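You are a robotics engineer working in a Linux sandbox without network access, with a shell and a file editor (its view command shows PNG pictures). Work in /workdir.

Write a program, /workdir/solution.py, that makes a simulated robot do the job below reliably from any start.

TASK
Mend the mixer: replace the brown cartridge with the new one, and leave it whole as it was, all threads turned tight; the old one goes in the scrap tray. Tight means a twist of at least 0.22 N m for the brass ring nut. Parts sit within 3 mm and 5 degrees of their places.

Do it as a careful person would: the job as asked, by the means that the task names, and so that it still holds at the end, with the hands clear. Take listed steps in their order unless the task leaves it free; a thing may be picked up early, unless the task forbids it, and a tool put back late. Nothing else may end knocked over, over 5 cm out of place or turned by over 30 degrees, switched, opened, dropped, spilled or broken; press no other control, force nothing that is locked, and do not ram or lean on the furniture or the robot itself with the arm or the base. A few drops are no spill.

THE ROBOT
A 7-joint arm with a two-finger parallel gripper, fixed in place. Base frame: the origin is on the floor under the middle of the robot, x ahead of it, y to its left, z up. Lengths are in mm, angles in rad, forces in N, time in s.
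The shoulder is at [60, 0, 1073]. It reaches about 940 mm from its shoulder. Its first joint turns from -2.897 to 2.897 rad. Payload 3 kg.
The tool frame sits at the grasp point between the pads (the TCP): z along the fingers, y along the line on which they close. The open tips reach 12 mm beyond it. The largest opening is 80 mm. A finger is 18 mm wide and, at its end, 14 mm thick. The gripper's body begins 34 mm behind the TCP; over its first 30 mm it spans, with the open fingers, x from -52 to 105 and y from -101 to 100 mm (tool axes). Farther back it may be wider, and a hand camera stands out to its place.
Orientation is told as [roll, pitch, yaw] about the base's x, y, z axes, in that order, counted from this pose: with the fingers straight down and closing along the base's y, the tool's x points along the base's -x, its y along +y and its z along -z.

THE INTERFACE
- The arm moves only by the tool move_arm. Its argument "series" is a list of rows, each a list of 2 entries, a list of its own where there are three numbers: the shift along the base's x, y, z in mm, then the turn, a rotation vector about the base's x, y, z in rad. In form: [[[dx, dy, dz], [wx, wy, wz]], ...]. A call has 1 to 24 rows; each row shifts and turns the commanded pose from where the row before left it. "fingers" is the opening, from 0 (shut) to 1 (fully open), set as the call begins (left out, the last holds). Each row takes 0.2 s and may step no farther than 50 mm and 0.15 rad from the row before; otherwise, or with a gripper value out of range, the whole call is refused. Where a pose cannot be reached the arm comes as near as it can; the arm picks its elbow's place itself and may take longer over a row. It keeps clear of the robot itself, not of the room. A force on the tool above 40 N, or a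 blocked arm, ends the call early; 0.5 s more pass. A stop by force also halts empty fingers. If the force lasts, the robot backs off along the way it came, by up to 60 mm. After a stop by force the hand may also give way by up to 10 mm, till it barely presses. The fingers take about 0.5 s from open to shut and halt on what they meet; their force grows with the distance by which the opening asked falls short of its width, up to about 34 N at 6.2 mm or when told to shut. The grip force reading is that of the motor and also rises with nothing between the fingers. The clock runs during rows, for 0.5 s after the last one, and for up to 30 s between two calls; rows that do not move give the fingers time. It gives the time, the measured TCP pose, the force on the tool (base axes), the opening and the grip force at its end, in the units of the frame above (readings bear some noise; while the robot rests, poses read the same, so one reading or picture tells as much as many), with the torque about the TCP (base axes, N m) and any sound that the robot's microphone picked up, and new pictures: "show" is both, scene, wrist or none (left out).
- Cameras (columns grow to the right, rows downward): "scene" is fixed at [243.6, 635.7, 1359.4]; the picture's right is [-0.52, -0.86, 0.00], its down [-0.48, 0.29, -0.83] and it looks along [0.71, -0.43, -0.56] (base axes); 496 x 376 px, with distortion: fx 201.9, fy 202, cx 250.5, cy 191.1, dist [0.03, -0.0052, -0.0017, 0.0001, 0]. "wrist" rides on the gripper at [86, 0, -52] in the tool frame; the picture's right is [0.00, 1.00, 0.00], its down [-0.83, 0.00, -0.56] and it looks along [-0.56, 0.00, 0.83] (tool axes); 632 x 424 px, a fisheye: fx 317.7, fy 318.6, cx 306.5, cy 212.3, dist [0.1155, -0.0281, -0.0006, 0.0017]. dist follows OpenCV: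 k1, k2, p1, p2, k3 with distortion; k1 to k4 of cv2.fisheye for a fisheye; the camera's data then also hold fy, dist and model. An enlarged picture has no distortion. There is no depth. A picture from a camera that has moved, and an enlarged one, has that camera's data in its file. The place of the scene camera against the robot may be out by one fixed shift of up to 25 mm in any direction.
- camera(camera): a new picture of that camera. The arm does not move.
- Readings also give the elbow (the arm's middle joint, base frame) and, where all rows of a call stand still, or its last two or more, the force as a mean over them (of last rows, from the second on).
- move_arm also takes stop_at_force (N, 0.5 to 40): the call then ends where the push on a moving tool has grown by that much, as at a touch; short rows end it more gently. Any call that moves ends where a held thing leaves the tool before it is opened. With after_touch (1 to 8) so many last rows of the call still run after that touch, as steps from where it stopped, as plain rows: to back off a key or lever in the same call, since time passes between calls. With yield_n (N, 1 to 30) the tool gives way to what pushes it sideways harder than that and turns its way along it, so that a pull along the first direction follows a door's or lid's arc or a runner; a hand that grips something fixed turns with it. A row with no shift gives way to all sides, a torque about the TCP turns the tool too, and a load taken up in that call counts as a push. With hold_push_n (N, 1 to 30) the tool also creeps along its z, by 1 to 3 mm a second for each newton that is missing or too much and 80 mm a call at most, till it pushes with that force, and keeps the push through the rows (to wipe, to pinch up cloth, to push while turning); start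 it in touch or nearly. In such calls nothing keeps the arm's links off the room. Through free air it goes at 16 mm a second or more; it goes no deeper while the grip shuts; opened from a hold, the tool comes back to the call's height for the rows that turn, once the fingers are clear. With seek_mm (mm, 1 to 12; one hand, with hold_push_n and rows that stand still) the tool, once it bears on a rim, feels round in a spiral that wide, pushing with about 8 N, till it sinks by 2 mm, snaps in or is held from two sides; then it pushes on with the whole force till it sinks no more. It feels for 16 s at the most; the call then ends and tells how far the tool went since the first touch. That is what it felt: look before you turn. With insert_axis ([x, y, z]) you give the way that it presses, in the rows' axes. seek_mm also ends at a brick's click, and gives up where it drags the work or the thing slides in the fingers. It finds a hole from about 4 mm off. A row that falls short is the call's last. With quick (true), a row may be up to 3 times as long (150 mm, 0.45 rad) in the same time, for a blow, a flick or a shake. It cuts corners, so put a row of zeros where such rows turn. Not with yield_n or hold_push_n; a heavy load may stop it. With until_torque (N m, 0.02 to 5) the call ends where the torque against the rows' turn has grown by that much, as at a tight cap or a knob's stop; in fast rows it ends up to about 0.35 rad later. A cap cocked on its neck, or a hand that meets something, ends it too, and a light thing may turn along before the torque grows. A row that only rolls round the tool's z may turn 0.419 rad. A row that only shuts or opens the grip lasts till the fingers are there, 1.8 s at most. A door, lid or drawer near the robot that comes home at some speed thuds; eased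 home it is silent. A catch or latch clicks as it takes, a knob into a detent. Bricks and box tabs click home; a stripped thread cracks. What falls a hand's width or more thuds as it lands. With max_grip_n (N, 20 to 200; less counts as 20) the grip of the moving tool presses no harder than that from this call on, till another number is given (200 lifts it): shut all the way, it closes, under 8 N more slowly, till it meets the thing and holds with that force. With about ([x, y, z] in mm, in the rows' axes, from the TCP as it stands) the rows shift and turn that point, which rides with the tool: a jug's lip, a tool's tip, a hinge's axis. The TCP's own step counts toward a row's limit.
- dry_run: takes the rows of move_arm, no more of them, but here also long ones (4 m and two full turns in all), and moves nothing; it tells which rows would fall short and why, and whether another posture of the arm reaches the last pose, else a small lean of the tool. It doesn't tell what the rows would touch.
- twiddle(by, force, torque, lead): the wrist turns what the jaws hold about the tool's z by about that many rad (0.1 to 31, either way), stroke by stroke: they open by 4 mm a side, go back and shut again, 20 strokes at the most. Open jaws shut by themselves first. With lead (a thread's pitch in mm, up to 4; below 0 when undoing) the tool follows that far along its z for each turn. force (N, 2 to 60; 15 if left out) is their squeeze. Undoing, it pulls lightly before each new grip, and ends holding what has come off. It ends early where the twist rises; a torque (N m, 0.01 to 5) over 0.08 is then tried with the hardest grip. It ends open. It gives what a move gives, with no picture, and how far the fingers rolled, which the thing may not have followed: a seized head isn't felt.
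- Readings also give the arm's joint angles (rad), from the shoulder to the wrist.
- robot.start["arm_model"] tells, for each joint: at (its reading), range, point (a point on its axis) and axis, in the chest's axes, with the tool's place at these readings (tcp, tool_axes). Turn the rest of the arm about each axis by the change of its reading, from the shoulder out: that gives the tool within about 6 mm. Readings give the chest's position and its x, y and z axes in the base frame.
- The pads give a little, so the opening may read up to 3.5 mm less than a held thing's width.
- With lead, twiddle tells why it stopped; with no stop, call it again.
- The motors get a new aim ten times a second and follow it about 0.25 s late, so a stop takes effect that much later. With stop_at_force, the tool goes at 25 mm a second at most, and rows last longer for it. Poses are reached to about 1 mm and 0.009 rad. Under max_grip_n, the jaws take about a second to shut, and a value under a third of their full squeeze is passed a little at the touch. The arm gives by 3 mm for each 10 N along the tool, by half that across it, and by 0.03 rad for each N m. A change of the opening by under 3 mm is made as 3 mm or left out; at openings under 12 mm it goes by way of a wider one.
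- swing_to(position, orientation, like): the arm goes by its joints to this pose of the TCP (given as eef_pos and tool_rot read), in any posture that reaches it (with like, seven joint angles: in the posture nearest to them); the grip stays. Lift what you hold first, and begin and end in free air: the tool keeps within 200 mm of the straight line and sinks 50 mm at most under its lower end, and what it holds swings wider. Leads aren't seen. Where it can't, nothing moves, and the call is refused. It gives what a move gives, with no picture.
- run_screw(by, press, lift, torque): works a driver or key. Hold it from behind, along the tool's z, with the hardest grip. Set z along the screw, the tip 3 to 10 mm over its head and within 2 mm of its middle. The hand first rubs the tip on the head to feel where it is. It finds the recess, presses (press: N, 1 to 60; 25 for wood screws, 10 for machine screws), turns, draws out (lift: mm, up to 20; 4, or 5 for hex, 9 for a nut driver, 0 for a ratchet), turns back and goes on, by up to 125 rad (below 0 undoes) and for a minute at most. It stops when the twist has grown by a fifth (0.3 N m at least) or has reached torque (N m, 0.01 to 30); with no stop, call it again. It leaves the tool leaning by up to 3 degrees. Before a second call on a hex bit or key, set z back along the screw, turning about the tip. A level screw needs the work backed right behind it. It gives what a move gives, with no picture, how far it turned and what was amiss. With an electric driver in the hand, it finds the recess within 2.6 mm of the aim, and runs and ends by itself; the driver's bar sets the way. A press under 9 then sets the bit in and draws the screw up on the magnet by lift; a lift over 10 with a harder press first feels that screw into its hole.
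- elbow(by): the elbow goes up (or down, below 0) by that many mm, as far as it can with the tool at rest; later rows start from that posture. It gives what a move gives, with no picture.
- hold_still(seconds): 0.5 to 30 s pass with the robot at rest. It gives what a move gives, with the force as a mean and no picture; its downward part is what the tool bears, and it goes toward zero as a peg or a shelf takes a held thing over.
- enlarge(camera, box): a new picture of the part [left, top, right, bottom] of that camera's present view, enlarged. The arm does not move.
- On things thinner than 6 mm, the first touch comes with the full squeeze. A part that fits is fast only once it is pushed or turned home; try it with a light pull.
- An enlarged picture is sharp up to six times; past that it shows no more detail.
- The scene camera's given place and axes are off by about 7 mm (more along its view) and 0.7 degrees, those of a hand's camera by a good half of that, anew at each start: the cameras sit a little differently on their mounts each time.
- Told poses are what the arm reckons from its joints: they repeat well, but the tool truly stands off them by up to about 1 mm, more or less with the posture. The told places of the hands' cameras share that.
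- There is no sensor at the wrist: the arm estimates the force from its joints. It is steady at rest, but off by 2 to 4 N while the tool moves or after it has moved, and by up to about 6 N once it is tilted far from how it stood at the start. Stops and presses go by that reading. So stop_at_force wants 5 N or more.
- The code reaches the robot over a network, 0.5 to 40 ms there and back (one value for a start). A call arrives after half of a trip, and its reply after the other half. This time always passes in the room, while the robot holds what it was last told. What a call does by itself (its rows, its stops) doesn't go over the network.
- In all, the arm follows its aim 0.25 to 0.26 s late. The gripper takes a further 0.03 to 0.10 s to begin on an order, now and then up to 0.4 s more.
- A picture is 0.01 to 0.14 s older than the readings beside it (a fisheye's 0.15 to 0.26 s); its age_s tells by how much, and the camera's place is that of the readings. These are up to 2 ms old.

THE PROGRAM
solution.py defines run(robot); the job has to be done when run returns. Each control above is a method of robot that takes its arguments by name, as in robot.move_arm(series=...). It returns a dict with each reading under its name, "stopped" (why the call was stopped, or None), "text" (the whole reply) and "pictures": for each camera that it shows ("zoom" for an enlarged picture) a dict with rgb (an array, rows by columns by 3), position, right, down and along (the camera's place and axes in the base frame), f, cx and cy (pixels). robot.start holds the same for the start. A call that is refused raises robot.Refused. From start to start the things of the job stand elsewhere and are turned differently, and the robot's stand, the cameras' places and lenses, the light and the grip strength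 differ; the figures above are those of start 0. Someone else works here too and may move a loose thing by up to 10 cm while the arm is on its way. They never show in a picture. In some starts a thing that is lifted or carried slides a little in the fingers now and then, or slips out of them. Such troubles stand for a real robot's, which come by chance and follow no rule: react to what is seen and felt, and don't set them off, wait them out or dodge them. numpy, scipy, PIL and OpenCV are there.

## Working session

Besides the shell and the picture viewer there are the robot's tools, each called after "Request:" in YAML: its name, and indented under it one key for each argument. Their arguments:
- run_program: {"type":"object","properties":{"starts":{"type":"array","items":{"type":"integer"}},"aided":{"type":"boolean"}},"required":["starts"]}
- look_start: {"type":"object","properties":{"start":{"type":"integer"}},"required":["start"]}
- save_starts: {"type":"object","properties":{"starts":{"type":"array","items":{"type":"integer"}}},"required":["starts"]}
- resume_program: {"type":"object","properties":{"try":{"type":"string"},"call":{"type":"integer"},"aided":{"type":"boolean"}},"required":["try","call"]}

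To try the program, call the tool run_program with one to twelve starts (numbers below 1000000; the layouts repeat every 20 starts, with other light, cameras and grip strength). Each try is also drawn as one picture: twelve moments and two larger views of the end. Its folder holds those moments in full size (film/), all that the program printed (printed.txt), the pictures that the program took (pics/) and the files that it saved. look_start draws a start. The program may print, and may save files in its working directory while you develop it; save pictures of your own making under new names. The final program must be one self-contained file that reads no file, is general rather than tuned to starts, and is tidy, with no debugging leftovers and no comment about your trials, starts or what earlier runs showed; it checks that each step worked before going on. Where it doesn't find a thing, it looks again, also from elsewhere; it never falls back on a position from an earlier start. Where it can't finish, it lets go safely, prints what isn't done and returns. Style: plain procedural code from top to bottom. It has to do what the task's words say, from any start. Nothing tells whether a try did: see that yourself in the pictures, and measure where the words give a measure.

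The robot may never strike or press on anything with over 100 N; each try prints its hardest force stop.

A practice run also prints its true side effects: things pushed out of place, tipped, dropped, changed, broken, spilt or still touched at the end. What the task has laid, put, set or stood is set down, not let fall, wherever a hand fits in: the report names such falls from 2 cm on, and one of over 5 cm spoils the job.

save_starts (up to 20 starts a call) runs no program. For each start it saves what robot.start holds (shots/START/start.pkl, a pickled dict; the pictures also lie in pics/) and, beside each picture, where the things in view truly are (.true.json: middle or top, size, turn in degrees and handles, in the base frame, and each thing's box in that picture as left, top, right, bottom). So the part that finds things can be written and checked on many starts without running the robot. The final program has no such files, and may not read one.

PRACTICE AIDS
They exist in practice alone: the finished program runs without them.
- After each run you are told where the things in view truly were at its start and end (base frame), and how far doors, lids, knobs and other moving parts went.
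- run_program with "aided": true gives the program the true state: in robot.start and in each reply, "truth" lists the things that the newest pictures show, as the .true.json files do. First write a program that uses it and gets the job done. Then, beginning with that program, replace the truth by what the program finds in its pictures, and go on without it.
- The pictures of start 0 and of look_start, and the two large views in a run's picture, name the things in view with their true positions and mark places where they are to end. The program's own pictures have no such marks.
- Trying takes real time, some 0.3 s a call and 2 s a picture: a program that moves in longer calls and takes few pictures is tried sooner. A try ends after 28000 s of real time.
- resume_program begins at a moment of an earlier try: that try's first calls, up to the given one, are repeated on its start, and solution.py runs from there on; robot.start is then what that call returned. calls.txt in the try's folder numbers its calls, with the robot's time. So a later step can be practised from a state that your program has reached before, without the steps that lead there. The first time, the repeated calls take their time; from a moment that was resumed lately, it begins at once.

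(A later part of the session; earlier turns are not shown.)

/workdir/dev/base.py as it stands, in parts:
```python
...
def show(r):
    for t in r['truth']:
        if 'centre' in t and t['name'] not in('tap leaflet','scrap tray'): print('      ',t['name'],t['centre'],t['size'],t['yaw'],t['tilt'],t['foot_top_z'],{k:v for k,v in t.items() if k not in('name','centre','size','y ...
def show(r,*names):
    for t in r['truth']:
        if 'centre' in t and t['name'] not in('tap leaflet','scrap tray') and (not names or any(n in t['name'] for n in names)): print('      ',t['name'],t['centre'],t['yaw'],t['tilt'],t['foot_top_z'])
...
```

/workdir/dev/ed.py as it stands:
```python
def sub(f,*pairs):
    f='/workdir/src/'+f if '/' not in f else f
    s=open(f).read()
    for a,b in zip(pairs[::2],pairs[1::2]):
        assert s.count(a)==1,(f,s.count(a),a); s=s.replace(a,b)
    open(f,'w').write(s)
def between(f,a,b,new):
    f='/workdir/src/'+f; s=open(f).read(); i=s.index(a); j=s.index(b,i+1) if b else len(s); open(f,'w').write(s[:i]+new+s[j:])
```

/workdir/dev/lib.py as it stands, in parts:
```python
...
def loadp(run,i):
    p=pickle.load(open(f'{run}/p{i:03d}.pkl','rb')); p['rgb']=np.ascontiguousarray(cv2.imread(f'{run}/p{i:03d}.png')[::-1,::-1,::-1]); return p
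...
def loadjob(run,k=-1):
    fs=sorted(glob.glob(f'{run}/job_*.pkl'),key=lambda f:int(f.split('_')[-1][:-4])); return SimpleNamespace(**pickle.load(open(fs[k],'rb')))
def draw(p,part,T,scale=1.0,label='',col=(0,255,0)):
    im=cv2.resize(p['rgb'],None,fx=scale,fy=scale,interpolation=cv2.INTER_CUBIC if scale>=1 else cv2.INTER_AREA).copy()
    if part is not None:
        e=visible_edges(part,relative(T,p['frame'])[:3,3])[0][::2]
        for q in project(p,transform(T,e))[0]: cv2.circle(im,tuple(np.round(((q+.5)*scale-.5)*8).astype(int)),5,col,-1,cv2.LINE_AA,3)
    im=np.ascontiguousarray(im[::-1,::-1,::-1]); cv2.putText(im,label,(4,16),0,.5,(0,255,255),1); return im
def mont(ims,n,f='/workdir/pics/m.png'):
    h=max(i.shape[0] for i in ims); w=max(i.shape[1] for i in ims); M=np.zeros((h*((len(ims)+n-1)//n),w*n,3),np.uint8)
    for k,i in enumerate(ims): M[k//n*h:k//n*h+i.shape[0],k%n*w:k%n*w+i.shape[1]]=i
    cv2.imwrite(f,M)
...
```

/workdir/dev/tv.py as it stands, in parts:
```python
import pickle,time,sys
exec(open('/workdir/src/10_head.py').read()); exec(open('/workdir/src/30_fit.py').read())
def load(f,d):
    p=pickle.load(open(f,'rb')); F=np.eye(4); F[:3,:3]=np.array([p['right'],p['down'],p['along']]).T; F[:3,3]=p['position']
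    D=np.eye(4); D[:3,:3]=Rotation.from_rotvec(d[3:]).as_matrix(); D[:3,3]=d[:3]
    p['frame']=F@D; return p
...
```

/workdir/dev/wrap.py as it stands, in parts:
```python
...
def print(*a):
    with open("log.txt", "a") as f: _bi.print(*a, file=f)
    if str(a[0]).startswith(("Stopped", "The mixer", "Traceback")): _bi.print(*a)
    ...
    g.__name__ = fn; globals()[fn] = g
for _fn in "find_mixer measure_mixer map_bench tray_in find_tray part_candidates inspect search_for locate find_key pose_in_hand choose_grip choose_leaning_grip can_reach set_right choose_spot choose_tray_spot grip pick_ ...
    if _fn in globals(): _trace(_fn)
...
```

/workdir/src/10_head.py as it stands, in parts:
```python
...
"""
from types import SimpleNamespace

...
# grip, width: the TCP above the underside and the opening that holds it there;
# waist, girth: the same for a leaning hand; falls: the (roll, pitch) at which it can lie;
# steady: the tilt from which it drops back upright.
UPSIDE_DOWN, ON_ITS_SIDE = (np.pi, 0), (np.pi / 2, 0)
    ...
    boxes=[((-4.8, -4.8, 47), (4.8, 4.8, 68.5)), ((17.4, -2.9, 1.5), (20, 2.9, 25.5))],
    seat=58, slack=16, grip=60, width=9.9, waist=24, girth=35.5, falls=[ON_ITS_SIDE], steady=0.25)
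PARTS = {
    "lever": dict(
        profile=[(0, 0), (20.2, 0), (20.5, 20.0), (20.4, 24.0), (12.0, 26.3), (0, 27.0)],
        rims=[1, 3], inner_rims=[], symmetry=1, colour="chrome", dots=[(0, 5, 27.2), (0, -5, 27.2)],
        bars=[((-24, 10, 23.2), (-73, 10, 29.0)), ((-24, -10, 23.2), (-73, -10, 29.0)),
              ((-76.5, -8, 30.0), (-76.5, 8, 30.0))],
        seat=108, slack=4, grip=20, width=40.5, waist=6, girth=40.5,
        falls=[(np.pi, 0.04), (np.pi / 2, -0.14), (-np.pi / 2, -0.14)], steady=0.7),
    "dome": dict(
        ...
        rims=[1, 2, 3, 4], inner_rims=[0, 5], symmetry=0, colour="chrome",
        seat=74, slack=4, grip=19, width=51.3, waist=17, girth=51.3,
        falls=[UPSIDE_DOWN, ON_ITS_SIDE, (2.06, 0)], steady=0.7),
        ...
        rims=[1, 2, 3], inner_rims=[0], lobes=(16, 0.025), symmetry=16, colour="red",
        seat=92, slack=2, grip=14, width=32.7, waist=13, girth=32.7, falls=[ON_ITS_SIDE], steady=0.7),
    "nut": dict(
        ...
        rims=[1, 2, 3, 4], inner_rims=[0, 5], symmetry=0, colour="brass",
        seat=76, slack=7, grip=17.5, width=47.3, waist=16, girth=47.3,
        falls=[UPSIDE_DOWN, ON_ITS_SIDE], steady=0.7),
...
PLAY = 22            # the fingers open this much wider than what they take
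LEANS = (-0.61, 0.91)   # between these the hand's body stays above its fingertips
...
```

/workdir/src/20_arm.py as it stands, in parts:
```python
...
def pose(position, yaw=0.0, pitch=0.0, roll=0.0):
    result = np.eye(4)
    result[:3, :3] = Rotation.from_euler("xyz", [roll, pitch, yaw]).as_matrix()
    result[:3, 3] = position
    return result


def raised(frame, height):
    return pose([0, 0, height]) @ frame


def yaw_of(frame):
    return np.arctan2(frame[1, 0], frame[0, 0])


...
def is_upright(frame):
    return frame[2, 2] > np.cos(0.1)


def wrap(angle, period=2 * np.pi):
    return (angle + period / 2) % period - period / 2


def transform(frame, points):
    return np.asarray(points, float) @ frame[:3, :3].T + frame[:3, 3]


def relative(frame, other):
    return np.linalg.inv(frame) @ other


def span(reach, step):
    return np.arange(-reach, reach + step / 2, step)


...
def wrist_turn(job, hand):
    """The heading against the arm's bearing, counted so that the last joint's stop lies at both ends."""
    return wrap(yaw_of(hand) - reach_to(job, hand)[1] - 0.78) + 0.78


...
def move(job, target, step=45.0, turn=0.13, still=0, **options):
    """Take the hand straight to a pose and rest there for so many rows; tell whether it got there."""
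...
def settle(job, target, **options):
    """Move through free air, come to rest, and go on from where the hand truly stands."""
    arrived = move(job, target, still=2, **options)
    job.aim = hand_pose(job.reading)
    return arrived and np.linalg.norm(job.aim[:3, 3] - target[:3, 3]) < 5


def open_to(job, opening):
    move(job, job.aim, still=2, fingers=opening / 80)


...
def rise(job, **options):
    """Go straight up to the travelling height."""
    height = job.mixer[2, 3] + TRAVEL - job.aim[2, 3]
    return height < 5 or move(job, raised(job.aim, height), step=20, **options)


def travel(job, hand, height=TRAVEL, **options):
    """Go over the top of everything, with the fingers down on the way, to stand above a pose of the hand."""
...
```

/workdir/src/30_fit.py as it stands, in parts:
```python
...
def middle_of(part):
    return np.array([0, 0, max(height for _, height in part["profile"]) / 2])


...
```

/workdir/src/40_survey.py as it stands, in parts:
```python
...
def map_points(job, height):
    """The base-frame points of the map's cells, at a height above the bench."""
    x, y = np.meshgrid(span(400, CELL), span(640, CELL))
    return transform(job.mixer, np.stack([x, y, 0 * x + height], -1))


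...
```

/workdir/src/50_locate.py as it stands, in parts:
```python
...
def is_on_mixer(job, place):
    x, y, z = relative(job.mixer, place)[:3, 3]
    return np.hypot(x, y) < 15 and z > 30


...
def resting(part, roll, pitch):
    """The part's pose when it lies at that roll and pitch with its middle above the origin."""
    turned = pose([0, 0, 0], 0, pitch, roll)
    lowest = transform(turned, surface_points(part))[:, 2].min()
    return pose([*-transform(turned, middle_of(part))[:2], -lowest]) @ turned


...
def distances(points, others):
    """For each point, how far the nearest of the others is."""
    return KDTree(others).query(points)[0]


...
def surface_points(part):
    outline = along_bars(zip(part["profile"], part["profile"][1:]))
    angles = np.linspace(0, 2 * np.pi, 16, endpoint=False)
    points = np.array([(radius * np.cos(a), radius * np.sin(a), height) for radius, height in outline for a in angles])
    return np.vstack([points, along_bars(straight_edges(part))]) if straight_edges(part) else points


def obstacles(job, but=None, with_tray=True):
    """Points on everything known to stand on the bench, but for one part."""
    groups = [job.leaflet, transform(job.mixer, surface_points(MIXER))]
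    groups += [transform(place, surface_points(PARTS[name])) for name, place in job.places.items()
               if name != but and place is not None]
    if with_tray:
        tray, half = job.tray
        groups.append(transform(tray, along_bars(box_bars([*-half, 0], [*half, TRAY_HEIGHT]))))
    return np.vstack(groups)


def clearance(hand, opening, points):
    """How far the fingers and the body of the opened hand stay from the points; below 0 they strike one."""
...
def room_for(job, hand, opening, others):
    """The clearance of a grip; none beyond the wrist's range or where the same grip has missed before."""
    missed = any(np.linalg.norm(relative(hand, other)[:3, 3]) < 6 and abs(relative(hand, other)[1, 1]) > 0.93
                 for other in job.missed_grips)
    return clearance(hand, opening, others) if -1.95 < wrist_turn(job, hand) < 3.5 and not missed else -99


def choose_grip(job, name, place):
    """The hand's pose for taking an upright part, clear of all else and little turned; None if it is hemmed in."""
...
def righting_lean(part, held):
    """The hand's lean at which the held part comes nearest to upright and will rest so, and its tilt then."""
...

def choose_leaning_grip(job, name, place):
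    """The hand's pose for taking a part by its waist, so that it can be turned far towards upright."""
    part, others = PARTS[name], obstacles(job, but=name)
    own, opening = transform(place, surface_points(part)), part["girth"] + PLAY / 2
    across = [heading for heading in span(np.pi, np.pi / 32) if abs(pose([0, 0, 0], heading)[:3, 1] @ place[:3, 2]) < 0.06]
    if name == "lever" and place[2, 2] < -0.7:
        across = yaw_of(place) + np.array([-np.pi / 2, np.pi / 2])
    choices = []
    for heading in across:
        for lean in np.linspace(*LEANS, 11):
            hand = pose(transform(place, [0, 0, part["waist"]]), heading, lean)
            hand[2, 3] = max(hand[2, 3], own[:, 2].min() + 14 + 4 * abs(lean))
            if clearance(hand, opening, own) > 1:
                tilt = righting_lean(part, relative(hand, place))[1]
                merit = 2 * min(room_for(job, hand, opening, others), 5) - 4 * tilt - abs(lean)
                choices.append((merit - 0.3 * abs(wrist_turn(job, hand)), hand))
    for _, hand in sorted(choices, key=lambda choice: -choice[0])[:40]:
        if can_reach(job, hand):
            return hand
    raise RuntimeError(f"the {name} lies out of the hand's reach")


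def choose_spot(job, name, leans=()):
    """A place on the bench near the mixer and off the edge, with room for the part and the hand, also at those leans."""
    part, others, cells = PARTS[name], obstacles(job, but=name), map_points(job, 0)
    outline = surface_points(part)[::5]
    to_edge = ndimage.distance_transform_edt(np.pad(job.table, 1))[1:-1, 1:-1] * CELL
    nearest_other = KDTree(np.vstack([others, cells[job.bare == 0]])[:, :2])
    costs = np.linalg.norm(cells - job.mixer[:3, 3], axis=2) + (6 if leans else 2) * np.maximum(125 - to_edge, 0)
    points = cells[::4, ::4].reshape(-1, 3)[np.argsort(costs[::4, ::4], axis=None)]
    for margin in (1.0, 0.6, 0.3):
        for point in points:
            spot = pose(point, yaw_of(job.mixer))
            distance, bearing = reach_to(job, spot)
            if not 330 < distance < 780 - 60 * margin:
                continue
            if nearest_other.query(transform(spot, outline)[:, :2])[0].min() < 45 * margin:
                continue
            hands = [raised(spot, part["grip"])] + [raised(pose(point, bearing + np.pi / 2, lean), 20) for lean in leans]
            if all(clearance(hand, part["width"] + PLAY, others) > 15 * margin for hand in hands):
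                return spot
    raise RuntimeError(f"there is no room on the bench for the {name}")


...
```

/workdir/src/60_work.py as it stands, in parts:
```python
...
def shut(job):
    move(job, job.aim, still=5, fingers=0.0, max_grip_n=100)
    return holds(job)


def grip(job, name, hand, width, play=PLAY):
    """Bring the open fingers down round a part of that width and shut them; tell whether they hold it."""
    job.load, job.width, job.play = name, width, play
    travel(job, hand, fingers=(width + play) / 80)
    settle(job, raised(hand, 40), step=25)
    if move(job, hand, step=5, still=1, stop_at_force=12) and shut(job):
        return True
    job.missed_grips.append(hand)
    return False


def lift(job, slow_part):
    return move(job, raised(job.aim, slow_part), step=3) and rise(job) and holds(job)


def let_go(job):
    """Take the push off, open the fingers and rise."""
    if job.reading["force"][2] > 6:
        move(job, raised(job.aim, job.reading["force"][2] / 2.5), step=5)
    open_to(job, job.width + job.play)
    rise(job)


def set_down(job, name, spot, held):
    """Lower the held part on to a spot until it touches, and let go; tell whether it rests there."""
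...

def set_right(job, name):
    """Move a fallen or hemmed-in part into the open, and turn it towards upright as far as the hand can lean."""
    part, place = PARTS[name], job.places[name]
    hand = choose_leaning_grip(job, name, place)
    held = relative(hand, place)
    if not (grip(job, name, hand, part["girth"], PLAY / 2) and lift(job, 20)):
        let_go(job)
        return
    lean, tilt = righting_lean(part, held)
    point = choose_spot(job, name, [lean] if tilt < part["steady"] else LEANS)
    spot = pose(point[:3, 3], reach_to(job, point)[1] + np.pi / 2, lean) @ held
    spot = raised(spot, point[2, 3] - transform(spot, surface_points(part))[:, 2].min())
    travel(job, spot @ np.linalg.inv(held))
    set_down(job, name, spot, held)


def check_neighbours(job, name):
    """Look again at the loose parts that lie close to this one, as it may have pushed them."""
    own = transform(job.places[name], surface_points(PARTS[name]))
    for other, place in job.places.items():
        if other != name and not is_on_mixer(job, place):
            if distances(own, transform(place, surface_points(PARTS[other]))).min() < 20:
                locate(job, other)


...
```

```bash
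cd /workdir && grep -E "^      #(45[6-9]|46[0-1]|57[4-9]|58[0-1]|59[0-3]|61[4-9]|62[0-9]|63[0-1]|64[0-9]|65[0-3]) " runs/027_start44/log.txt | cut -c7-200 | sed 's/\.0\b//g'; ls runs/027_start44/p6*.png | tr '\n' ' '
```

```text
#456 t881 d[-0.3, 0.2, 1] w2.27  <[-71, 48.7, 165.6] [0.1, -0.1, 95.5]> F [-1.4, 0.3, 0.6] Tz 0.05 o 79.8 0  
#457 t883.3 d[0, 0, 0] w-0.00 {'fingers': 0.55} <[-70.3, 48.9, 165.7] [-0.2, 52.2, 95.1]> F [-1.4, 0.1, 2.8] Tz 0.41 o 43.7 0  
#458 t885.2 d[-0.7, -0.2, -107.6] w0.00  <[-71.7, 49, 58.1] [-0.4, 52.1, 95.4]> F [0.9, -1.1, 1.9] Tz 0.18 o 43.7 0.1  
#459 t887.7 d[0.3, 0.7, -40] w-0.00 {'stop_at_force': 12} <[-70.7, 49.6, 21.5] [-1, 52.3, 94.9]> F [-1.5, 1.6, 3] Tz 0.28 o 43.7 0.1 STOP stopped in row 9: the force on the tool changed by
#460 t888.6 d[0, 0, 0] w0.00 {'fingers': 0.55} <[-70.7, 49.4, 21.5] [-1, 52.3, 94.9]> F [-1.5, 1.5, 2.8] Tz 0.29 o 43.7 0.2  
#461 t890.7 d[0, 0, 143.5] w0.00  <[-70.9, 49.9, 164.8] [-0.9, 52.3, 94.9]> F [-0.4, 0.3, 0.3] Tz 0.08 o 43.7 0.1  
#574 t1087.3 d[-1.2, 1.6, 0.3] w-2.32  <[-123.6, 157.2, 165] [0.3, 0.1, -70]> F [0.1, -1.4, 0] Tz 0.02 o 80.1 0.1  
#575 t1089.5 d[0, 0, 0] w0.00 {'fingers': 0.64} <[-124, 157.5, 165.1] [-0, -34.7, -70.1]> F [-0.1, -0.6, 0.7] Tz 0.17 o 52 0  
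#576 t1091.4 d[1.2, -0.5, -104.1] w-0.00  <[-123.3, 156, 60.6] [-0.3, -35.1, -70]> F [-0.7, -2.4, 2.1] Tz 0.39 o 52 0  
#577 t1093.9 d[-0.4, -0, -39.6] w-0.00 {'stop_at_force': 12} <[-123.3, 156.7, 24.1] [0.8, -34.9, -70.7]> F [-0.5, 0.5, 4.5] Tz 0.22 o 52 0 STOP stopped in row 9: the force on the tool chan
#578 t1094.8 d[0, 0, 0] w0.00 {'fingers': 0.64} <[-123.3, 156.7, 24.2] [0.8, -34.9, -70.7]> F [-0.6, 0.5, 4.1] Tz 0.23 o 52 0  
#579 t1096.9 d[0, 0, 140.9] w0.00  <[-122.8, 156.3, 164.9] [0.7, -34.8, -70.6]> F [-2.6, -1, 0.1] Tz 0.28 o 52 0  
#580 t1098 d[0, 0, 0] w0.00 {'fingers': 1} <[-122.8, 156.3, 164.8] [0.7, -34.8, -70.6]> F [-2.5, -0.9, 0.2] Tz 0.26 o 80.1 0  
#581 t1099.7 d[0, 0, 0] w-0.00  <[-122.6, 156.4, 164.5] [0, -0.1, -70.8]> F [-0.9, 1.5, -1.2] Tz 0.1 o 80.1 0  
#590 t1118.7 d[0.4, 0.3, -39.1] w-0.00 {'stop_at_force': 12} <[-123.5, 157.9, 24.6] [-0.4, -35, -69.9]> F [1.1, -0.7, 2.9] Tz 0.33 o 52 0.1 STOP stopped in row 9: the force on the tool chang
#591 t1119.6 d[0, 0, 0] w0.00 {'fingers': 0.64} <[-123.6, 157.7, 24.6] [-0.4, -35, -69.9]> F [1.3, -0.7, 2.8] Tz 0.32 o 52 0.3  
#592 t1121.7 d[0, 0, 140.4] w0.00  <[-123.5, 156.8, 164.5] [-0.5, -34.9, -69.9]> F [-2, 0.1, -0.3] Tz 0.09 o 52 0.1  
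#593 t1122.8 d[0, 0, 0] w0.00 {'fingers': 1} <[-123.3, 157.4, 164.4] [-0.5, -35, -69.9]> F [-1.8, -0.7, -0.1] Tz 0.24 o 80.1 0  
#614 t1164 d[0, 0, 0] w-0.00 {'fingers': 0.64} <[-123.1, 156.1, 165] [0.1, -34.9, -70.3]> F [-0.5, -1.2, 1.2] Tz 0.39 o 52 0.1  
#615 t1165.9 d[-0.5, 0.6, -104] w-0.00  <[-123.3, 157, 60.9] [0.1, -34.9, -70.3]> F [-0.2, -0.6, 2.1] Tz 0.4 o 52 0.1  
#616 t1168.4 d[0.3, 0.1, -39.9] w-0.00 {'stop_at_force': 12} <[-122.4, 157.9, 24.1] [0.5, -35, -70.7]> F [-1.6, -2.6, 10.2] Tz 0.51 o 51.5 0  
#617 t1170.1 d[0, 0, 0] w0.00 {'fingers': 0, 'max_grip_n': 100} <[-122, 158.1, 24.6] [1.2, -34.7, -71.5]> F [-4.5, -3.2, 18.3] Tz 0.4 o 39.8 39.8  
#618 t1172 d[0, 0, 20] w0.00  <[-122.8, 157.2, 41.2] [-0.1, -34.9, -70.4]> F [-1.6, -0.1, -0.5] Tz 0.26 o 39.8 40  
#619 t1174 d[0, 0, 124] w0.00  <[-123, 157.4, 165.5] [-0.1, -34.9, -70.5]> F [-0.5, -0.5, -1.6] Tz 0.13 o 39.8 40.2  
#620 t1175.5 d[0, 0, 0] w0.00  <[-123, 157.4, 164.8] [0, 0.2, -70.5]> F [-1.4, -0.9, 0.1] Tz 0.16 o 39.8 40  
#621 t1180.9 d[-5.7, 194.2, 0] w3.03  <[11.5, 298.2, 165.8] [-0.1, 0.1, 103.1]> F [0.6, 0.4, -1.6] Tz 0.08 o 39.8 40.3  
#622 t1181.6 d[-0.2, 8.1, 0] w0.13  <[16.9, 303.8, 165.3] [-0.1, 0.1, 110.7]> F [-0.8, 0.3, -1.1] Tz 0.11 o 39.8 40.9  
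#623 t1183.9 d[0, 0, 0] w-0.00  <[17.4, 303.9, 165.2] [-0.5, 52.1, 110.2]> F [-2, -0.4, 0.8] Tz 0.19 o 39.8 40.4  
#624 t1186 d[-1, -0.9, -127.9] w0.00  <[15.5, 304.7, 37.5] [0.3, 52.1, 111.1]> F [-1.3, -0.1, 2.9] Tz 0.45 o 39.8 40.1  
#625 t1188.3 d[0.9, -0.2, -28.2] w-0.00 {'stop_at_force': 7} <[16.3, 304.4, 23] [0.4, 52.1, 111.1]> F [-1.6, -0.7, 4.1] Tz 0.38 o 39.8 40.1 STOP stopped in row 9: the force on the tool changed
#626 t1189.4 d[0, 0, 0] w0.00 {'fingers': 0.64} <[16.2, 304.3, 22.9] [0.4, 52.1, 111.1]> F [-1.3, -0.6, 3.2] Tz 0.39 o 52 0  
#627 t1191.5 d[0, 0, 142] w0.00  <[15.8, 303.6, 163.8] [0.4, 52, 111.2]> F [-0.8, -1.2, 1.3] Tz 0.16 o 52 0.1  
#628 t1192.6 d[0, 0, 0] w0.00 {'fingers': 1} <[16, 303.7, 164] [0.4, 52.1, 111.1]> F [-0.9, -1, 1.1] Tz 0.15 o 79.8 0.1  
#629 t1194.7 d[0, 0, 0] w0.00  <[16.2, 304.5, 164.8] [-0.2, 0.2, 111.1]> F [-0.6, -0.5, 0.1] Tz 0.06 o 79.8 0.1  
#630 t1198.6 d[-5.3, 2.2, 0] w-1.94 {'fingers': 1} <[13.1, 309.6, 164.4] [-0.1, 0, -0.1]> F [0, -1.4, -1.3] Tz 0.25 o 79.8 0  
#640 t1232.1 d[0, 0, 0] w-0.00 {'fingers': 0.64} <[11.4, 303.4, 164.9] [0.2, -34.8, 106.8]> F [-0.4, 1.1, -2.4] Tz 0.07 o 52 0.1  
#641 t1234 d[-0.1, -0.6, -104.6] w-0.00  <[10.6, 303.3, 60.2] [0.2, -34.8, 107]> F [1.1, 0.1, -2.3] Tz 0.13 o 52 0.1  
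#642 t1236.3 d[0.3, -0, -39.9] w-0.00 {'stop_at_force': 12} <[11.1, 302.7, 20.3] [-0.1, -35, 106.7]> F [-0.1, 0.8, 0] Tz 0.18 o 52 0  
#643 t1238 d[0, 0, 0] w0.00 {'fingers': 0, 'max_grip_n': 100} <[11.1, 302.7, 20.4] [0, -35, 106.7]> F [0.1, 0.8, -0.3] Tz 0.19 o 40.8 40.1  
#644 t1239.9 d[0, 0, 20] w0.00  <[10.6, 302.8, 40.6] [0, -35.1, 106.7]> F [1.2, 1, -4] Tz 0.06 o 40.8 40.2  
#645 t1241.8 d[0, 0, 124.7] w0.00  <[10.6, 303.5, 164.8] [0, -35, 106.7]> F [0.1, -0.3, -3.7] Tz -0.16 o 40.8 40  
#646 t1243.5 d[0, 0, 0] w0.00  <[10.7, 303.3, 165.3] [-0.3, -0.2, 106.6]> F [-0.3, -1.6, -0.5] Tz 0.15 o 40.8 39.8  
#647 t1245 d[138.8, -86.1, 0] w-0.17  <[47.3, 144.5, 165.5] [-0.3, -0.4, 97.3]> F [-0.4, 1, 0.5] Tz 0.13 o 40.8 39.3  
#648 t1247.3 d[0, 0, 0] w-0.00  <[48, 144.3, 165.2] [-0.1, 52.1, 97]> F [-1.4, -0.8, 0.5] Tz 0.23 o 40.8 39.6  
#649 t1249.5 d[0.2, -0.3, -141.7] w0.00  <[48, 143.6, 23.4] [-0.3, 51.8, 97.2]> F [-1.3, -0.5, 1.5] Tz 0.31 o 40.8 39.8  
#650 t1251.2 d[-0.3, 0.3, -27.9] w-0.00 {'stop_at_force': 7} <[48.5, 143.6, 14.9] [-0.3, 51.8, 97.3]> F [-2.4, -0.5, 3.8] Tz 0.45 o 40.8 39.9 STOP stopped in row 6: the force on the tool changed
#651 t1252.4 d[0, 0, 0] w0.00 {'fingers': 0.64} <[48.5, 143.7, 14.9] [-0.2, 51.8, 97.3]> F [-2.4, -0.2, 2.9] Tz 0.46 o 51.7 0.1  
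#652 t1254.5 d[0, 0, 150.1] w0.00  <[47.2, 143.6, 165] [-0.2, 51.7, 97.4]> F [-2, -0.8, 0.3] Tz 0.29 o 51.7 0  
#653 t1255.6 d[0, 0, 0] w0.00 {'fingers': 1} <[47.9, 143.8, 165.4] [-0.1, 52, 97.3]> F [-1.1, -0.1, 3.3] Tz 0.04 o 79.8 0.1  
runs/027_start44/p609.png runs/027_start44/p611.png runs/027_start44/p631.png runs/027_start44/p633.png runs/027_start44/p635.png runs/027_start44/p637.png runs/027_start44/p656.png runs/027_start44/p658.png runs/027_start44/p660.png runs/027_start44/p662.png runs/027_start44/p673.png runs/027_start44/p675.png runs/027_start44/p686.png runs/027_start44/p688.png runs/027_start44/p699.png 
```

```bash
cd /workdir && cat > dev/show.py <<'E'
exec(open('/workdir/dev/lib.py').read())
# usage: show.py run ncols scale id...   draws the best fit of each picture
run=sys.argv[1]; F=pickle.load(open(run+'/fits.pkl','rb')); ims=[]
for a in sys.argv[4:]:
    i=int(a.rstrip('n')); p=loadp(run,i); fs=[f for f in F if f['id']==i]
    if not fs or a.endswith('n'): ims.append(draw(p,None,None,float(sys.argv[3]),str(i))); continue
    f=max(fs,key=lambda f:f['match']-0.08*(f['spread'][0]==9)); part=PARTS[f['name']]
    ims.append(draw(p,dict(part,boxes=[],rims=part['rims']+([] if is_upright(f['place']) else part['inner_rims'])),f['place'],float(sys.argv[3]),f"{i} {f['name']} {f['match']:.2f}"))
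mont(ims,int(sys.argv[2]),'/tmp/m.png')
E
python dev/show.py runs/027_start44 3 0.85 572 585 637 635n 662 442n
```

```text
(no output)
```

View /tmp/m.png

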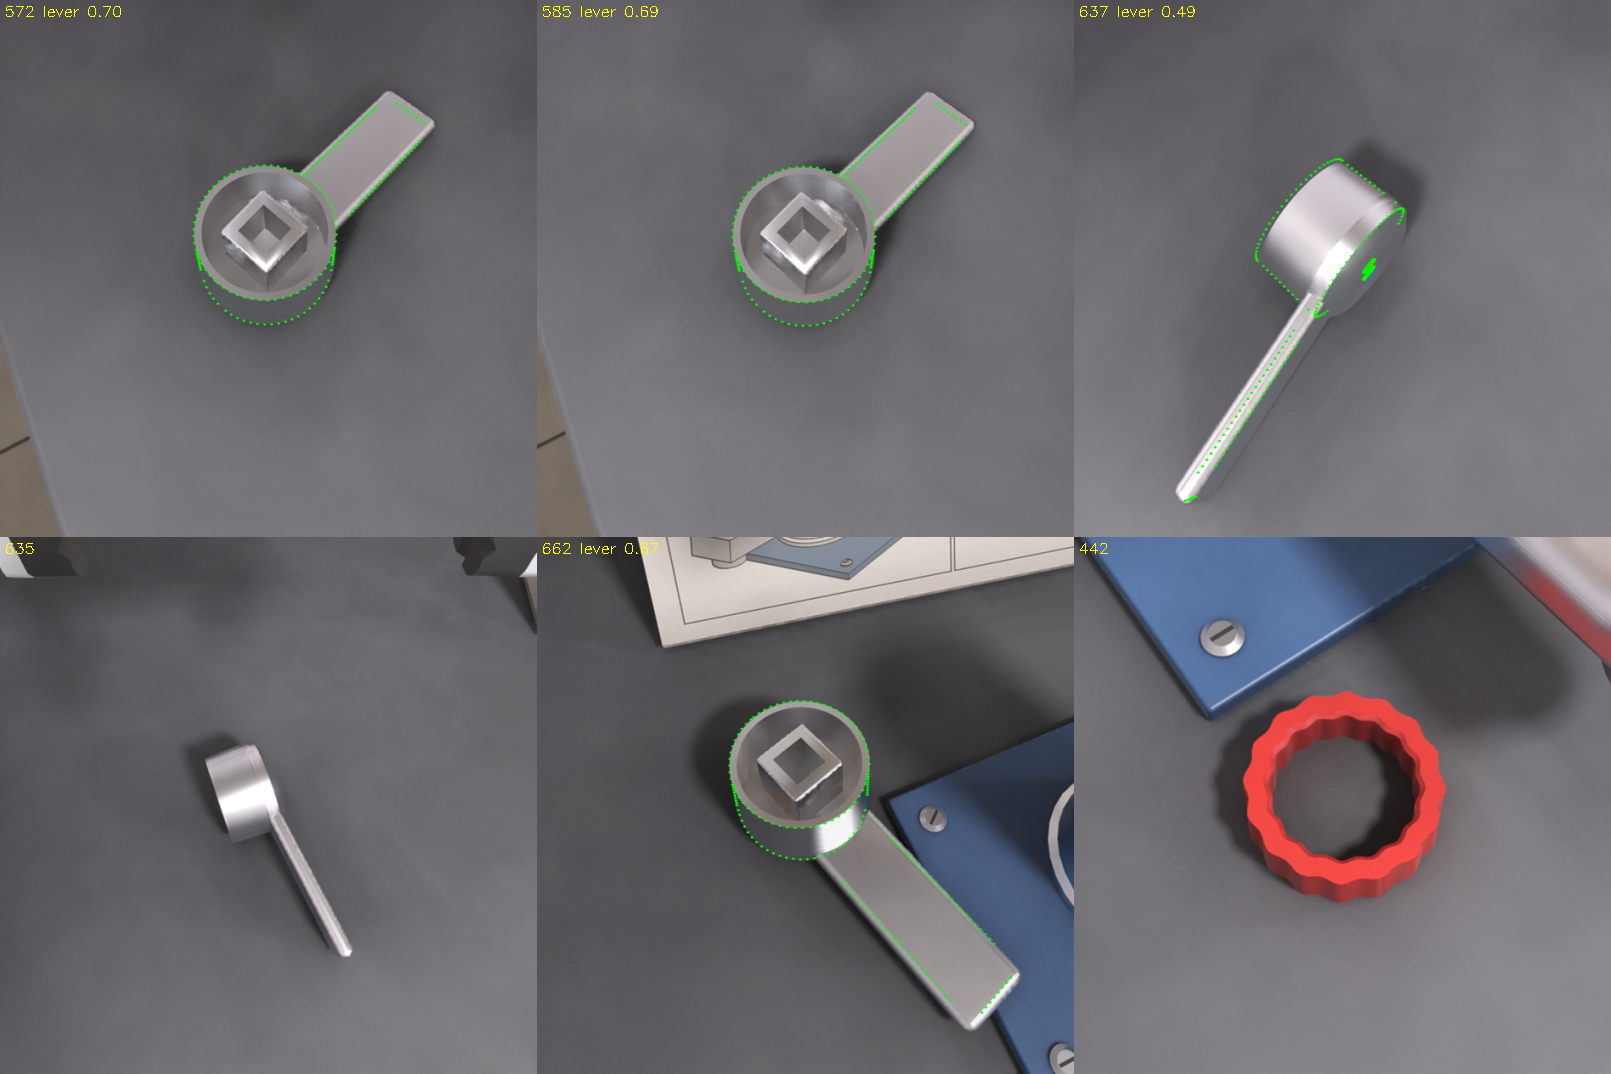

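```bash
cd /workdir && cat > /tmp/e7.py <<'E'
import sys; sys.path.insert(0,'/workdir/dev')
from ed import *
sub('10_head.py','''# waist, girth: the same for a leaning hand; falls: the (roll, pitch) at which it can lie;
''','''# waists: such pairs for a leaning hand, the best first; falls: the (roll, pitch) at which it can lie;
''','waist=24, girth=35.5, falls=[ON_ITS_SIDE], steady=0.25)','waists=[(24, 35.5), (62, 12), (72, 12)],\n    falls=[ON_ITS_SIDE], steady=0.25)',
'''              ((-76.5, -8, 30.0), (-76.5, 8, 30.0))],
        seat=108, slack=4, grip=20, width=40.5, waist=6, girth=40.5,
        falls=[(np.pi, 0.04), (np.pi / 2, -0.14), (-np.pi / 2, -0.14)], steady=0.7),''',
'''              ((-76.5, -8, 30.0), (-76.5, 8, 30.0))], boxes=[((-45, -11, 17), (-20, 11, 24))],
        seat=108, slack=4, grip=20, width=40.5, waists=[(15, 40.5), (6, 40.5), (-1.5, 40.5), (26, 40.5)],
        falls=[(np.pi, 0.04), (np.pi / 2, -0.14), (-np.pi / 2, -0.14), (0, -0.41)], steady=0.7),''',
'waist=17, girth=51.3,','waists=[(17, 51.3), (25, 51.3)],','waist=13, girth=32.7,','waists=[(13, 32.7)],','waist=16, girth=47.3,','waists=[(16, 47.3), (23, 47.3)],')
between('50_locate.py','def choose_leaning_grip(','def choose_spot(','''def fingertip_depth(lean):
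    return 12 * np.cos(lean) + 9 * abs(np.sin(lean))


def choose_leaning_grip(job, name):
    """A free pose of the hand, and the width there, at which the part can be turned far towards upright; or None."""
    part, place, others = PARTS[name], job.places[name], obstacles(job, but=name)
    own = points_of(job, name)
    headings = [turn for turn in span(np.pi, np.pi / 32) if abs([-np.sin(turn), np.cos(turn), 0] @ place[:3, 2]) < 0.06]
    if name == "lever" and place[2, 2] < -0.7:
        headings = yaw_of(place) + np.array([-np.pi / 2, np.pi / 2])
    choices = []
    for (rank, (height, width)), heading, lean in product(enumerate(part["waists"]), headings, np.linspace(*LEANS, 11)):
        hand = pose(transform(place, [0, 0, height]), heading, lean)
        hand[2, 3] = max(hand[2, 3], own[:, 2].min() + fingertip_depth(lean) + 2)
        room = room_for(job, hand, width + PLAY / 2, others) if clearance(hand, width + PLAY / 2, own) > 1 else 0
        if room > 1:
            tilt = righting_lean(part, relative(hand, place))[1]
            cost = 4 * tilt + rank + abs(lean) + 0.3 * abs(wrist_turn(job, hand)) - 0.7 * min(room, 6)
            choices.append((cost, hand, width))
    for _, hand, width in sorted(choices, key=lambda choice: choice[0])[:40]:
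        if can_reach(job, hand):
            return hand, width
    return None


def choose_drag(job, name):
    """A pose of the shut hand on top of a hemmed-in part, and the shift that draws the part into the open."""
    own, others = points_of(job, name), obstacles(job, but=name)
    top = np.r_[transform(job.places[name], middle_of(PARTS[name]))[:2], own[:, 2].max()]
    nearest_other = KDTree(np.vstack([others, map_points(job, 0)[job.table == 0]]))
    shifts = [60 * np.array([np.cos(turn), np.sin(turn), 0]) for turn in span(np.pi, np.pi / 8)]
    shifts.sort(key=lambda shift: -sum(nearest_other.query(own + k * shift)[0].min() for k in np.linspace(0.2, 1.4, 7)))
    hands = [pose(top + [0, 0, fingertip_depth(lean)], heading, lean)
             for lean in (0, -0.3, 0.3, -0.6, 0.6, 0.9) for heading in span(np.pi, np.pi / 8)]
    for shift, hand in product(shifts[:8], hands):
        if all(room_for(job, pose(k * shift) @ raised(hand, -3), 0, others) > 1 for k in (0, 0.5, 1)):
            if can_reach(job, hand):
                return hand, shift
    raise RuntimeError(f"the {name} lies where the hand cannot get at it")


''')
sub('10_head.py','from types import','from itertools import product\nfrom types import')
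sub('50_locate.py','''def obstacles(job''','''def points_of(job, name):
    return transform(job.places[name], surface_points(PARTS[name]))


def obstacles(job''','''    groups += [transform(place, surface_points(PARTS[name])) for name, place in job.places.items()
               if name != but and place is not None]
''','''    groups += [points_of(job, name) for name, place in job.places.items() if name != but and place is not None]
''')
sub('20_arm.py','def yaw_of(','''def drawn_back(hand, distance):
    return hand @ pose([0, 0, distance])


def yaw_of(''')
sub('60_work.py','''    travel(job, hand, fingers=(width + play) / 80)
    settle(job, raised(hand, 40), step=25)
    if move(job, hand, step=5, still=1, stop_at_force=12) and shut(job):
''','''    if approach(job, hand, width + play) and move(job, hand, step=5, still=1, stop_at_force=12) and shut(job):
''','def grip(','''def approach(job, hand, opening):
    """Bring the fingers, opened that wide, to stand ready before a pose; tell whether they got there."""
    travel(job, drawn_back(hand, 40), fingers=opening / 80)
    return settle(job, drawn_back(hand, 40), step=25 if is_upright(hand) else 10)


def grip(''','move(job, raised(job.aim, slow_part), step=3)','move(job, drawn_back(job.aim, slow_part), step=3)',
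'''    open_to(job, job.width + job.play)
    rise(job)
''','''    open_to(job, job.width + job.play)
    if not is_upright(job.aim):
        move(job, drawn_back(job.aim, 40), step=8)
    rise(job)
''','''def set_right(''','''def draw_out(job, name):
    """Lay the shut fingers lightly on a part that cannot be gripped, and slide it into the open."""
    hand, shift = choose_drag(job, name)
    if approach(job, hand, 0):
        move(job, drawn_back(hand, 8), step=5, stop_at_force=10)
        move(job, raised(hand, -6), step=1.5, stop_at_force=7)
        move(job, pose(shift) @ job.aim, step=4, stop_at_force=20)
        job.places[name] = pose(np.r_[job.aim[:2, 3] - hand[:2, 3], 0]) @ job.places[name]
    job.missed_grips.append(hand)
    move(job, drawn_back(job.aim, 40), step=8)
    rise(job)


def set_right(''','''    part, place = PARTS[name], job.places[name]
    hand = choose_leaning_grip(job, name, place)
    held = relative(hand, place)
    if not (grip(job, name, hand, part["girth"], PLAY / 2) and lift(job, 20)):
''','''    part, choice = PARTS[name], choose_leaning_grip(job, name)
    if choice is None:
        draw_out(job, name)
        return
    held = relative(choice[0], job.places[name])
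    if not (grip(job, name, *choice, PLAY / 2) and lift(job, 30)):
''','''    own = transform(job.places[name], surface_points(PARTS[name]))
    for other, place in job.places.items():
        if other != name and not is_on_mixer(job, place):
            if distances(own, transform(place, surface_points(PARTS[other]))).min() < 20:
''','''    for other, place in job.places.items():
        if other != name and not is_on_mixer(job, place):
            if distances(points_of(job, name), points_of(job, other)).min() < 20:
''')
sub('/workdir/dev/wrap.py','can_reach set_right','can_reach choose_drag draw_out set_right')
E
python /tmp/e7.py; dev/build.sh dev dev/x_drop.py
cat > /tmp/t.py <<'E'
exec(open("/workdir/dev/t_map.py").read().rsplit("\nif __name__",1)[0])
job=loadjob('runs/027_start44',-1); job.missed_grips=[]
can_reach=lambda *a: True
def tst(name,xy,fall=None,yaw=0):
    keep=job.places[name]; floor=job.mixer@pose([*xy,7*(abs(xy[0])<45 and abs(xy[1])<60)],yaw)
    job.places[name]=floor@resting(PARTS[name],*fall) if fall else floor
    t=time.time(); g=choose_grip(job,name,job.places[name]) if not fall else None
    c=choose_leaning_grip(job,name) if g is None else None
    d=None
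    if g is None and c is None:
        try: d=choose_drag(job,name)
        except RuntimeError: d='NONE'
    f=lambda h: np.r_[relative(job.mixer,h)[:3,3],np.degrees(Rotation.from_matrix(relative(job.mixer,h)[:3,:3]).as_euler('xyz')[1:])].round().astype(int).tolist()
    print(name,xy,fall and round(fall[0],1),yaw,'grip' if g is not None else '',('lean',f(c[0]),c[1],round(righting_lean(PARTS[name],relative(c[0],job.places[name]))[1],2)) if c else '',d if d is None or d=='NONE' else ('drag',f(d[0]),(job.mixer[:3,:3].T@d[1]).round()),round(time.time()-t,1),flush=True)
    job.places[name]=keep
for n in ('lever','dome','ring'): job.places[n]=job.mixer@pose([-50,400+60*len(n),0])
for xy in ((-71,49),(-70,32),(-130,0),(0,45),(0,78),(63,0)): tst('ring',xy)
for xy in ((-70,40),(0,50),(0,86),(70,0)): tst('nut',xy); tst('nut',xy,UPSIDE_DOWN)
for xy in ((-75,42),(0,53),(72,0)): tst('dome',xy); tst('dome',xy,ON_ITS_SIDE)
for fall in PARTS['lever']['falls']: tst('lever',(0,250),fall)
tst('lever',(-70,40)); tst('lever',(0,50),None,-1.5)
job.places['new cartridge']=job.mixer@pose([-50,700,0]); job.places['nut']=job.places['ring']
for y in (0,0.7): tst('old cartridge',(-73,31),None,y); tst('old cartridge',(0,43),None,y)
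for y in (0,1.57,3.14): tst('old cartridge',(-75,50),ON_ITS_SIDE,y); tst('old cartridge',(0,85),ON_ITS_SIDE,y)
E
OMP_NUM_THREADS=1 python /tmp/t.py
```

```text
1350 solution.py
ring (-71, 49) None 0  ('lean', [-71, 49, 17, 43, 135], 32.7, np.float64(0.0)) None 0.8
ring (-70, 32) None 0   ('drag', [-70, 32, 26, -34, -68], array([-42.,  42.,   0.])) 0.9
ring (-130, 0) None 0  ('lean', [-130, 0, 17, -26, -6], 32.7, np.float64(0.0)) None 0.8
ring (0, 45) None 0  ('lean', [0, 45, 24, 52, 90], 32.7, np.float64(0.0)) None 0.8
ring (0, 78) None 0  ('lean', [0, 78, 16, -9, -90], 32.7, np.float64(0.0)) None 0.8
ring (63, 0) None 0   NONE 1.7
nut (-70, 40) None 0  ('lean', [-70, 40, 17, 52, 96], 47.3, np.float64(0.0)) None 1.6
nut (-70, 40) 3.1 0  ('lean', [-70, 40, 16, 52, 96], 47.3, np.float64(1.62)) None 1.6
nut (0, 50) None 0  ('lean', [0, 50, 30, -35, -73], 47.3, np.float64(0.0)) None 1.6
nut (0, 50) 3.1 0  ('lean', [0, 50, 24, -35, -84], 47.3, np.float64(1.62)) None 1.6
nut (0, 86) None 0 grip  None 0.0
nut (0, 86) 3.1 0  ('lean', [0, 86, 17, -35, -79], 47.3, np.float64(1.62)) None 1.6
nut (70, 0) None 0   NONE 2.5
nut (70, 0) 3.1 0   NONE 2.5
dome (-75, 42) None 0  ('lean', [-75, 42, 25, -35, -79], 51.3, np.float64(0.0)) None 1.7
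dome (-75, 42) 1.6 0   ('drag', [-75, 42, 65, 0, -68], array([-42.,  42.,   0.])) 0.1
dome (0, 53) None 0  ('lean', [0, 53, 32, -35, -79], 51.3, np.float64(0.0)) None 1.6
dome (0, 53) 1.6 0  ('lean', [0, 52, 34, 52, 90], 51.3, np.float64(1.57)) None 0.1
dome (72, 0) None 0   NONE 2.5
dome (72, 0) 1.6 0   NONE 1.0
lever (0, 250) 3.1 0  ('lean', [0, 250, 21, -35, 90], 40.5, np.float64(1.62)) None 0.1
lever (0, 250) 1.6 0  ('lean', [0, 265, 20, -35, 90], 40.5, np.float64(0.05)) None 0.1
lever (0, 250) -1.6 0  ('lean', [0, 235, 20, -35, -90], 40.5, np.float64(0.05)) None 0.0
lever (0, 250) 0 0  ('lean', [-1, 250, 22, 0, 6], 40.5, np.float64(0.0)) None 0.3
lever (-70, 40) None 0   ('drag', [-70, 40, 42, 0, -23], array([-42.,  42.,   0.])) 1.3
lever (0, 50) None -1.5   ('drag', [0, 50, 52, -34, -90], array([ 0., 60.,  0.])) 1.4
old cartridge (-73, 31) None 0 grip  None 0.0
old cartridge (0, 43) None 0 grip  None 0.0
old cartridge (-73, 31) None 0.7  ('lean', [-73, 31, 62, 0, -90], 12, np.float64(0.0)) None 1.4
old cartridge (0, 43) None 0.7  ('lean', [0, 43, 31, 52, 79], 35.5, np.float64(0.0)) None 1.4
old cartridge (-75, 50) 1.6 0   ('drag', [-75, 50, 47, 0, -45], array([-23.,  55.,   0.])) 0.1
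old cartridge (0, 85) 1.6 0  ('lean', [0, 85, 18, 0, -90], 35.5, np.float64(1.57)) None 0.1
old cartridge (-75, 50) 1.6 1.57   ('drag', [-75, 50, 47, 0, -45], array([-23.,  55.,   0.])) 0.1
old cartridge (0, 85) 1.6 1.57   ('drag', [0, 85, 47, 0, -90], array([ 0., 60.,  0.])) 0.1
old cartridge (-75, 50) 1.6 3.14  ('lean', [-75, 88, 18, -26, -90], 12, np.float64(0.2)) None 0.1
old cartridge (0, 85) 1.6 3.14  ('lean', [0, 85, 18, -35, -90], 35.5, np.float64(0.05)) None 0.1
```

```bash
cd /workdir && ls && ls src dev runs && wc -l src/*.py && cat dev/build.sh && cat dev/x_drop.py
```

```text
dev
pics
runs
shots
solution.py
src
start0
dev:
ba.py
ba0.py
base.py
build.sh
ed.py
hl.sh
keep
key.py
lib.py
meas.py
mont.py
ov.py
refit.py
rz.py
show.py
slips.py
t1.py
t2.py
t_grips.py
t_inspect.py
t_map.py
tune.py
tv.py
wrap.py
x_drop.py
x_probe.py

runs:
002_start1
003_start10
004_start10
005_start10
006_start10
007_start10
008_start10
009_start10
010_start10
011_start10
012_start10
013_start10
014_start10
015_start10
016_start10
017_start10
018_start10
018_start14
018_start16
018_start4
019_start3
020_start3
021_start12
021_start14
021_start15
021_start3
022_start20
022_start21
022_start22
022_start23
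022_start24
022_start25
022_start26
022_start27
023_start28
023_start29
023_start30
023_start31
023_start32
023_start33
023_start34
023_start35
023_start36
023_start37
023_start38
023_start39
024_start22
025_start0
026_start40
026_start41
026_start42
027_start43
027_start44
027_start45
027_start46

src:
10_head.py
20_arm.py
25_camera.py
30_fit.py
40_survey.py
50_locate.py
60_work.py
   76 src/10_head.py
  128 src/20_arm.py
   77 src/25_camera.py
  154 src/30_fit.py
  176 src/40_survey.py
  333 src/50_locate.py
  294 src/60_work.py
 1238 total
#!/bin/bash
cd /workdir; cat src/*.py > solution.py
[ "$1" = final ] || cat dev/wrap.py >> solution.py
[ -n "$2" ] && cat $2 >> solution.py
python -c "import solution" && wc -l solution.py; rm -rf __pycache__


_rng = {}
_DROP = dict(p=0.6, names=None, most=1, tilt=(0.6, 1.6), t=(0.3, 1.0))
_travel0 = travel
def travel(job, hand, *a, **k):
    if "r" not in _rng: _rng["r"] = np.random.default_rng(int(job.lens["rgb"].astype(int).sum()) + _DROP.get("seed", 0)); _rng["n"] = {}
    r = _rng["r"]
    key = (job.load, job.bore_is_free)
    if (holds(job) and job.play == PLAY and np.linalg.norm(hand[:2, 3] - job.aim[:2, 3]) > 50 and _rng["n"].get(key, 0) < _DROP["most"]
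            and (not _DROP["names"] or job.load in _DROP["names"])):
        _rng["n"][key] = _rng["n"].get(key, 0) + 1
        if r.random() < _DROP["p"]:
            rise(job)
            t = r.uniform(*_DROP["t"]); t = t if is_on_mixer(job, job.aim) else 1.1 - t
            p = job.aim[:3, 3] + np.r_[t * (hand[:2, 3] - job.aim[:2, 3]), 0]
            mid = pose(p, yaw_of(job.aim)); move(job, mid)
            lean = r.uniform(*_DROP["tilt"])
            move(job, raised(mid, 25))
            if job.load == "lever" and r.random() < 0.7: move(job, raised(mid, 60)); tilted = pose(p + [0, 0, 60], yaw_of(mid), 0, r.choice([-1, 1]) * lean)
            else: tilted = pose(p + [0, 0, 25], reach_to(job, mid)[1] + r.choice([-1.57, 1.57]), lean); move(job, levelled(tilted))
            move(job, tilted)
            move(job, job.aim, still=3, fingers=1.0); move(job, levelled(job.aim)); move(job, mid, fingers=0.0, still=3)
            job.slipped_at = mid
            print("  EVENT", _D["n"], "DROP left the tool", job.load, _fmt(mid), f"lean {lean:.2f}")
            return False
    return _travel0(job, hand, *a, **k)
```

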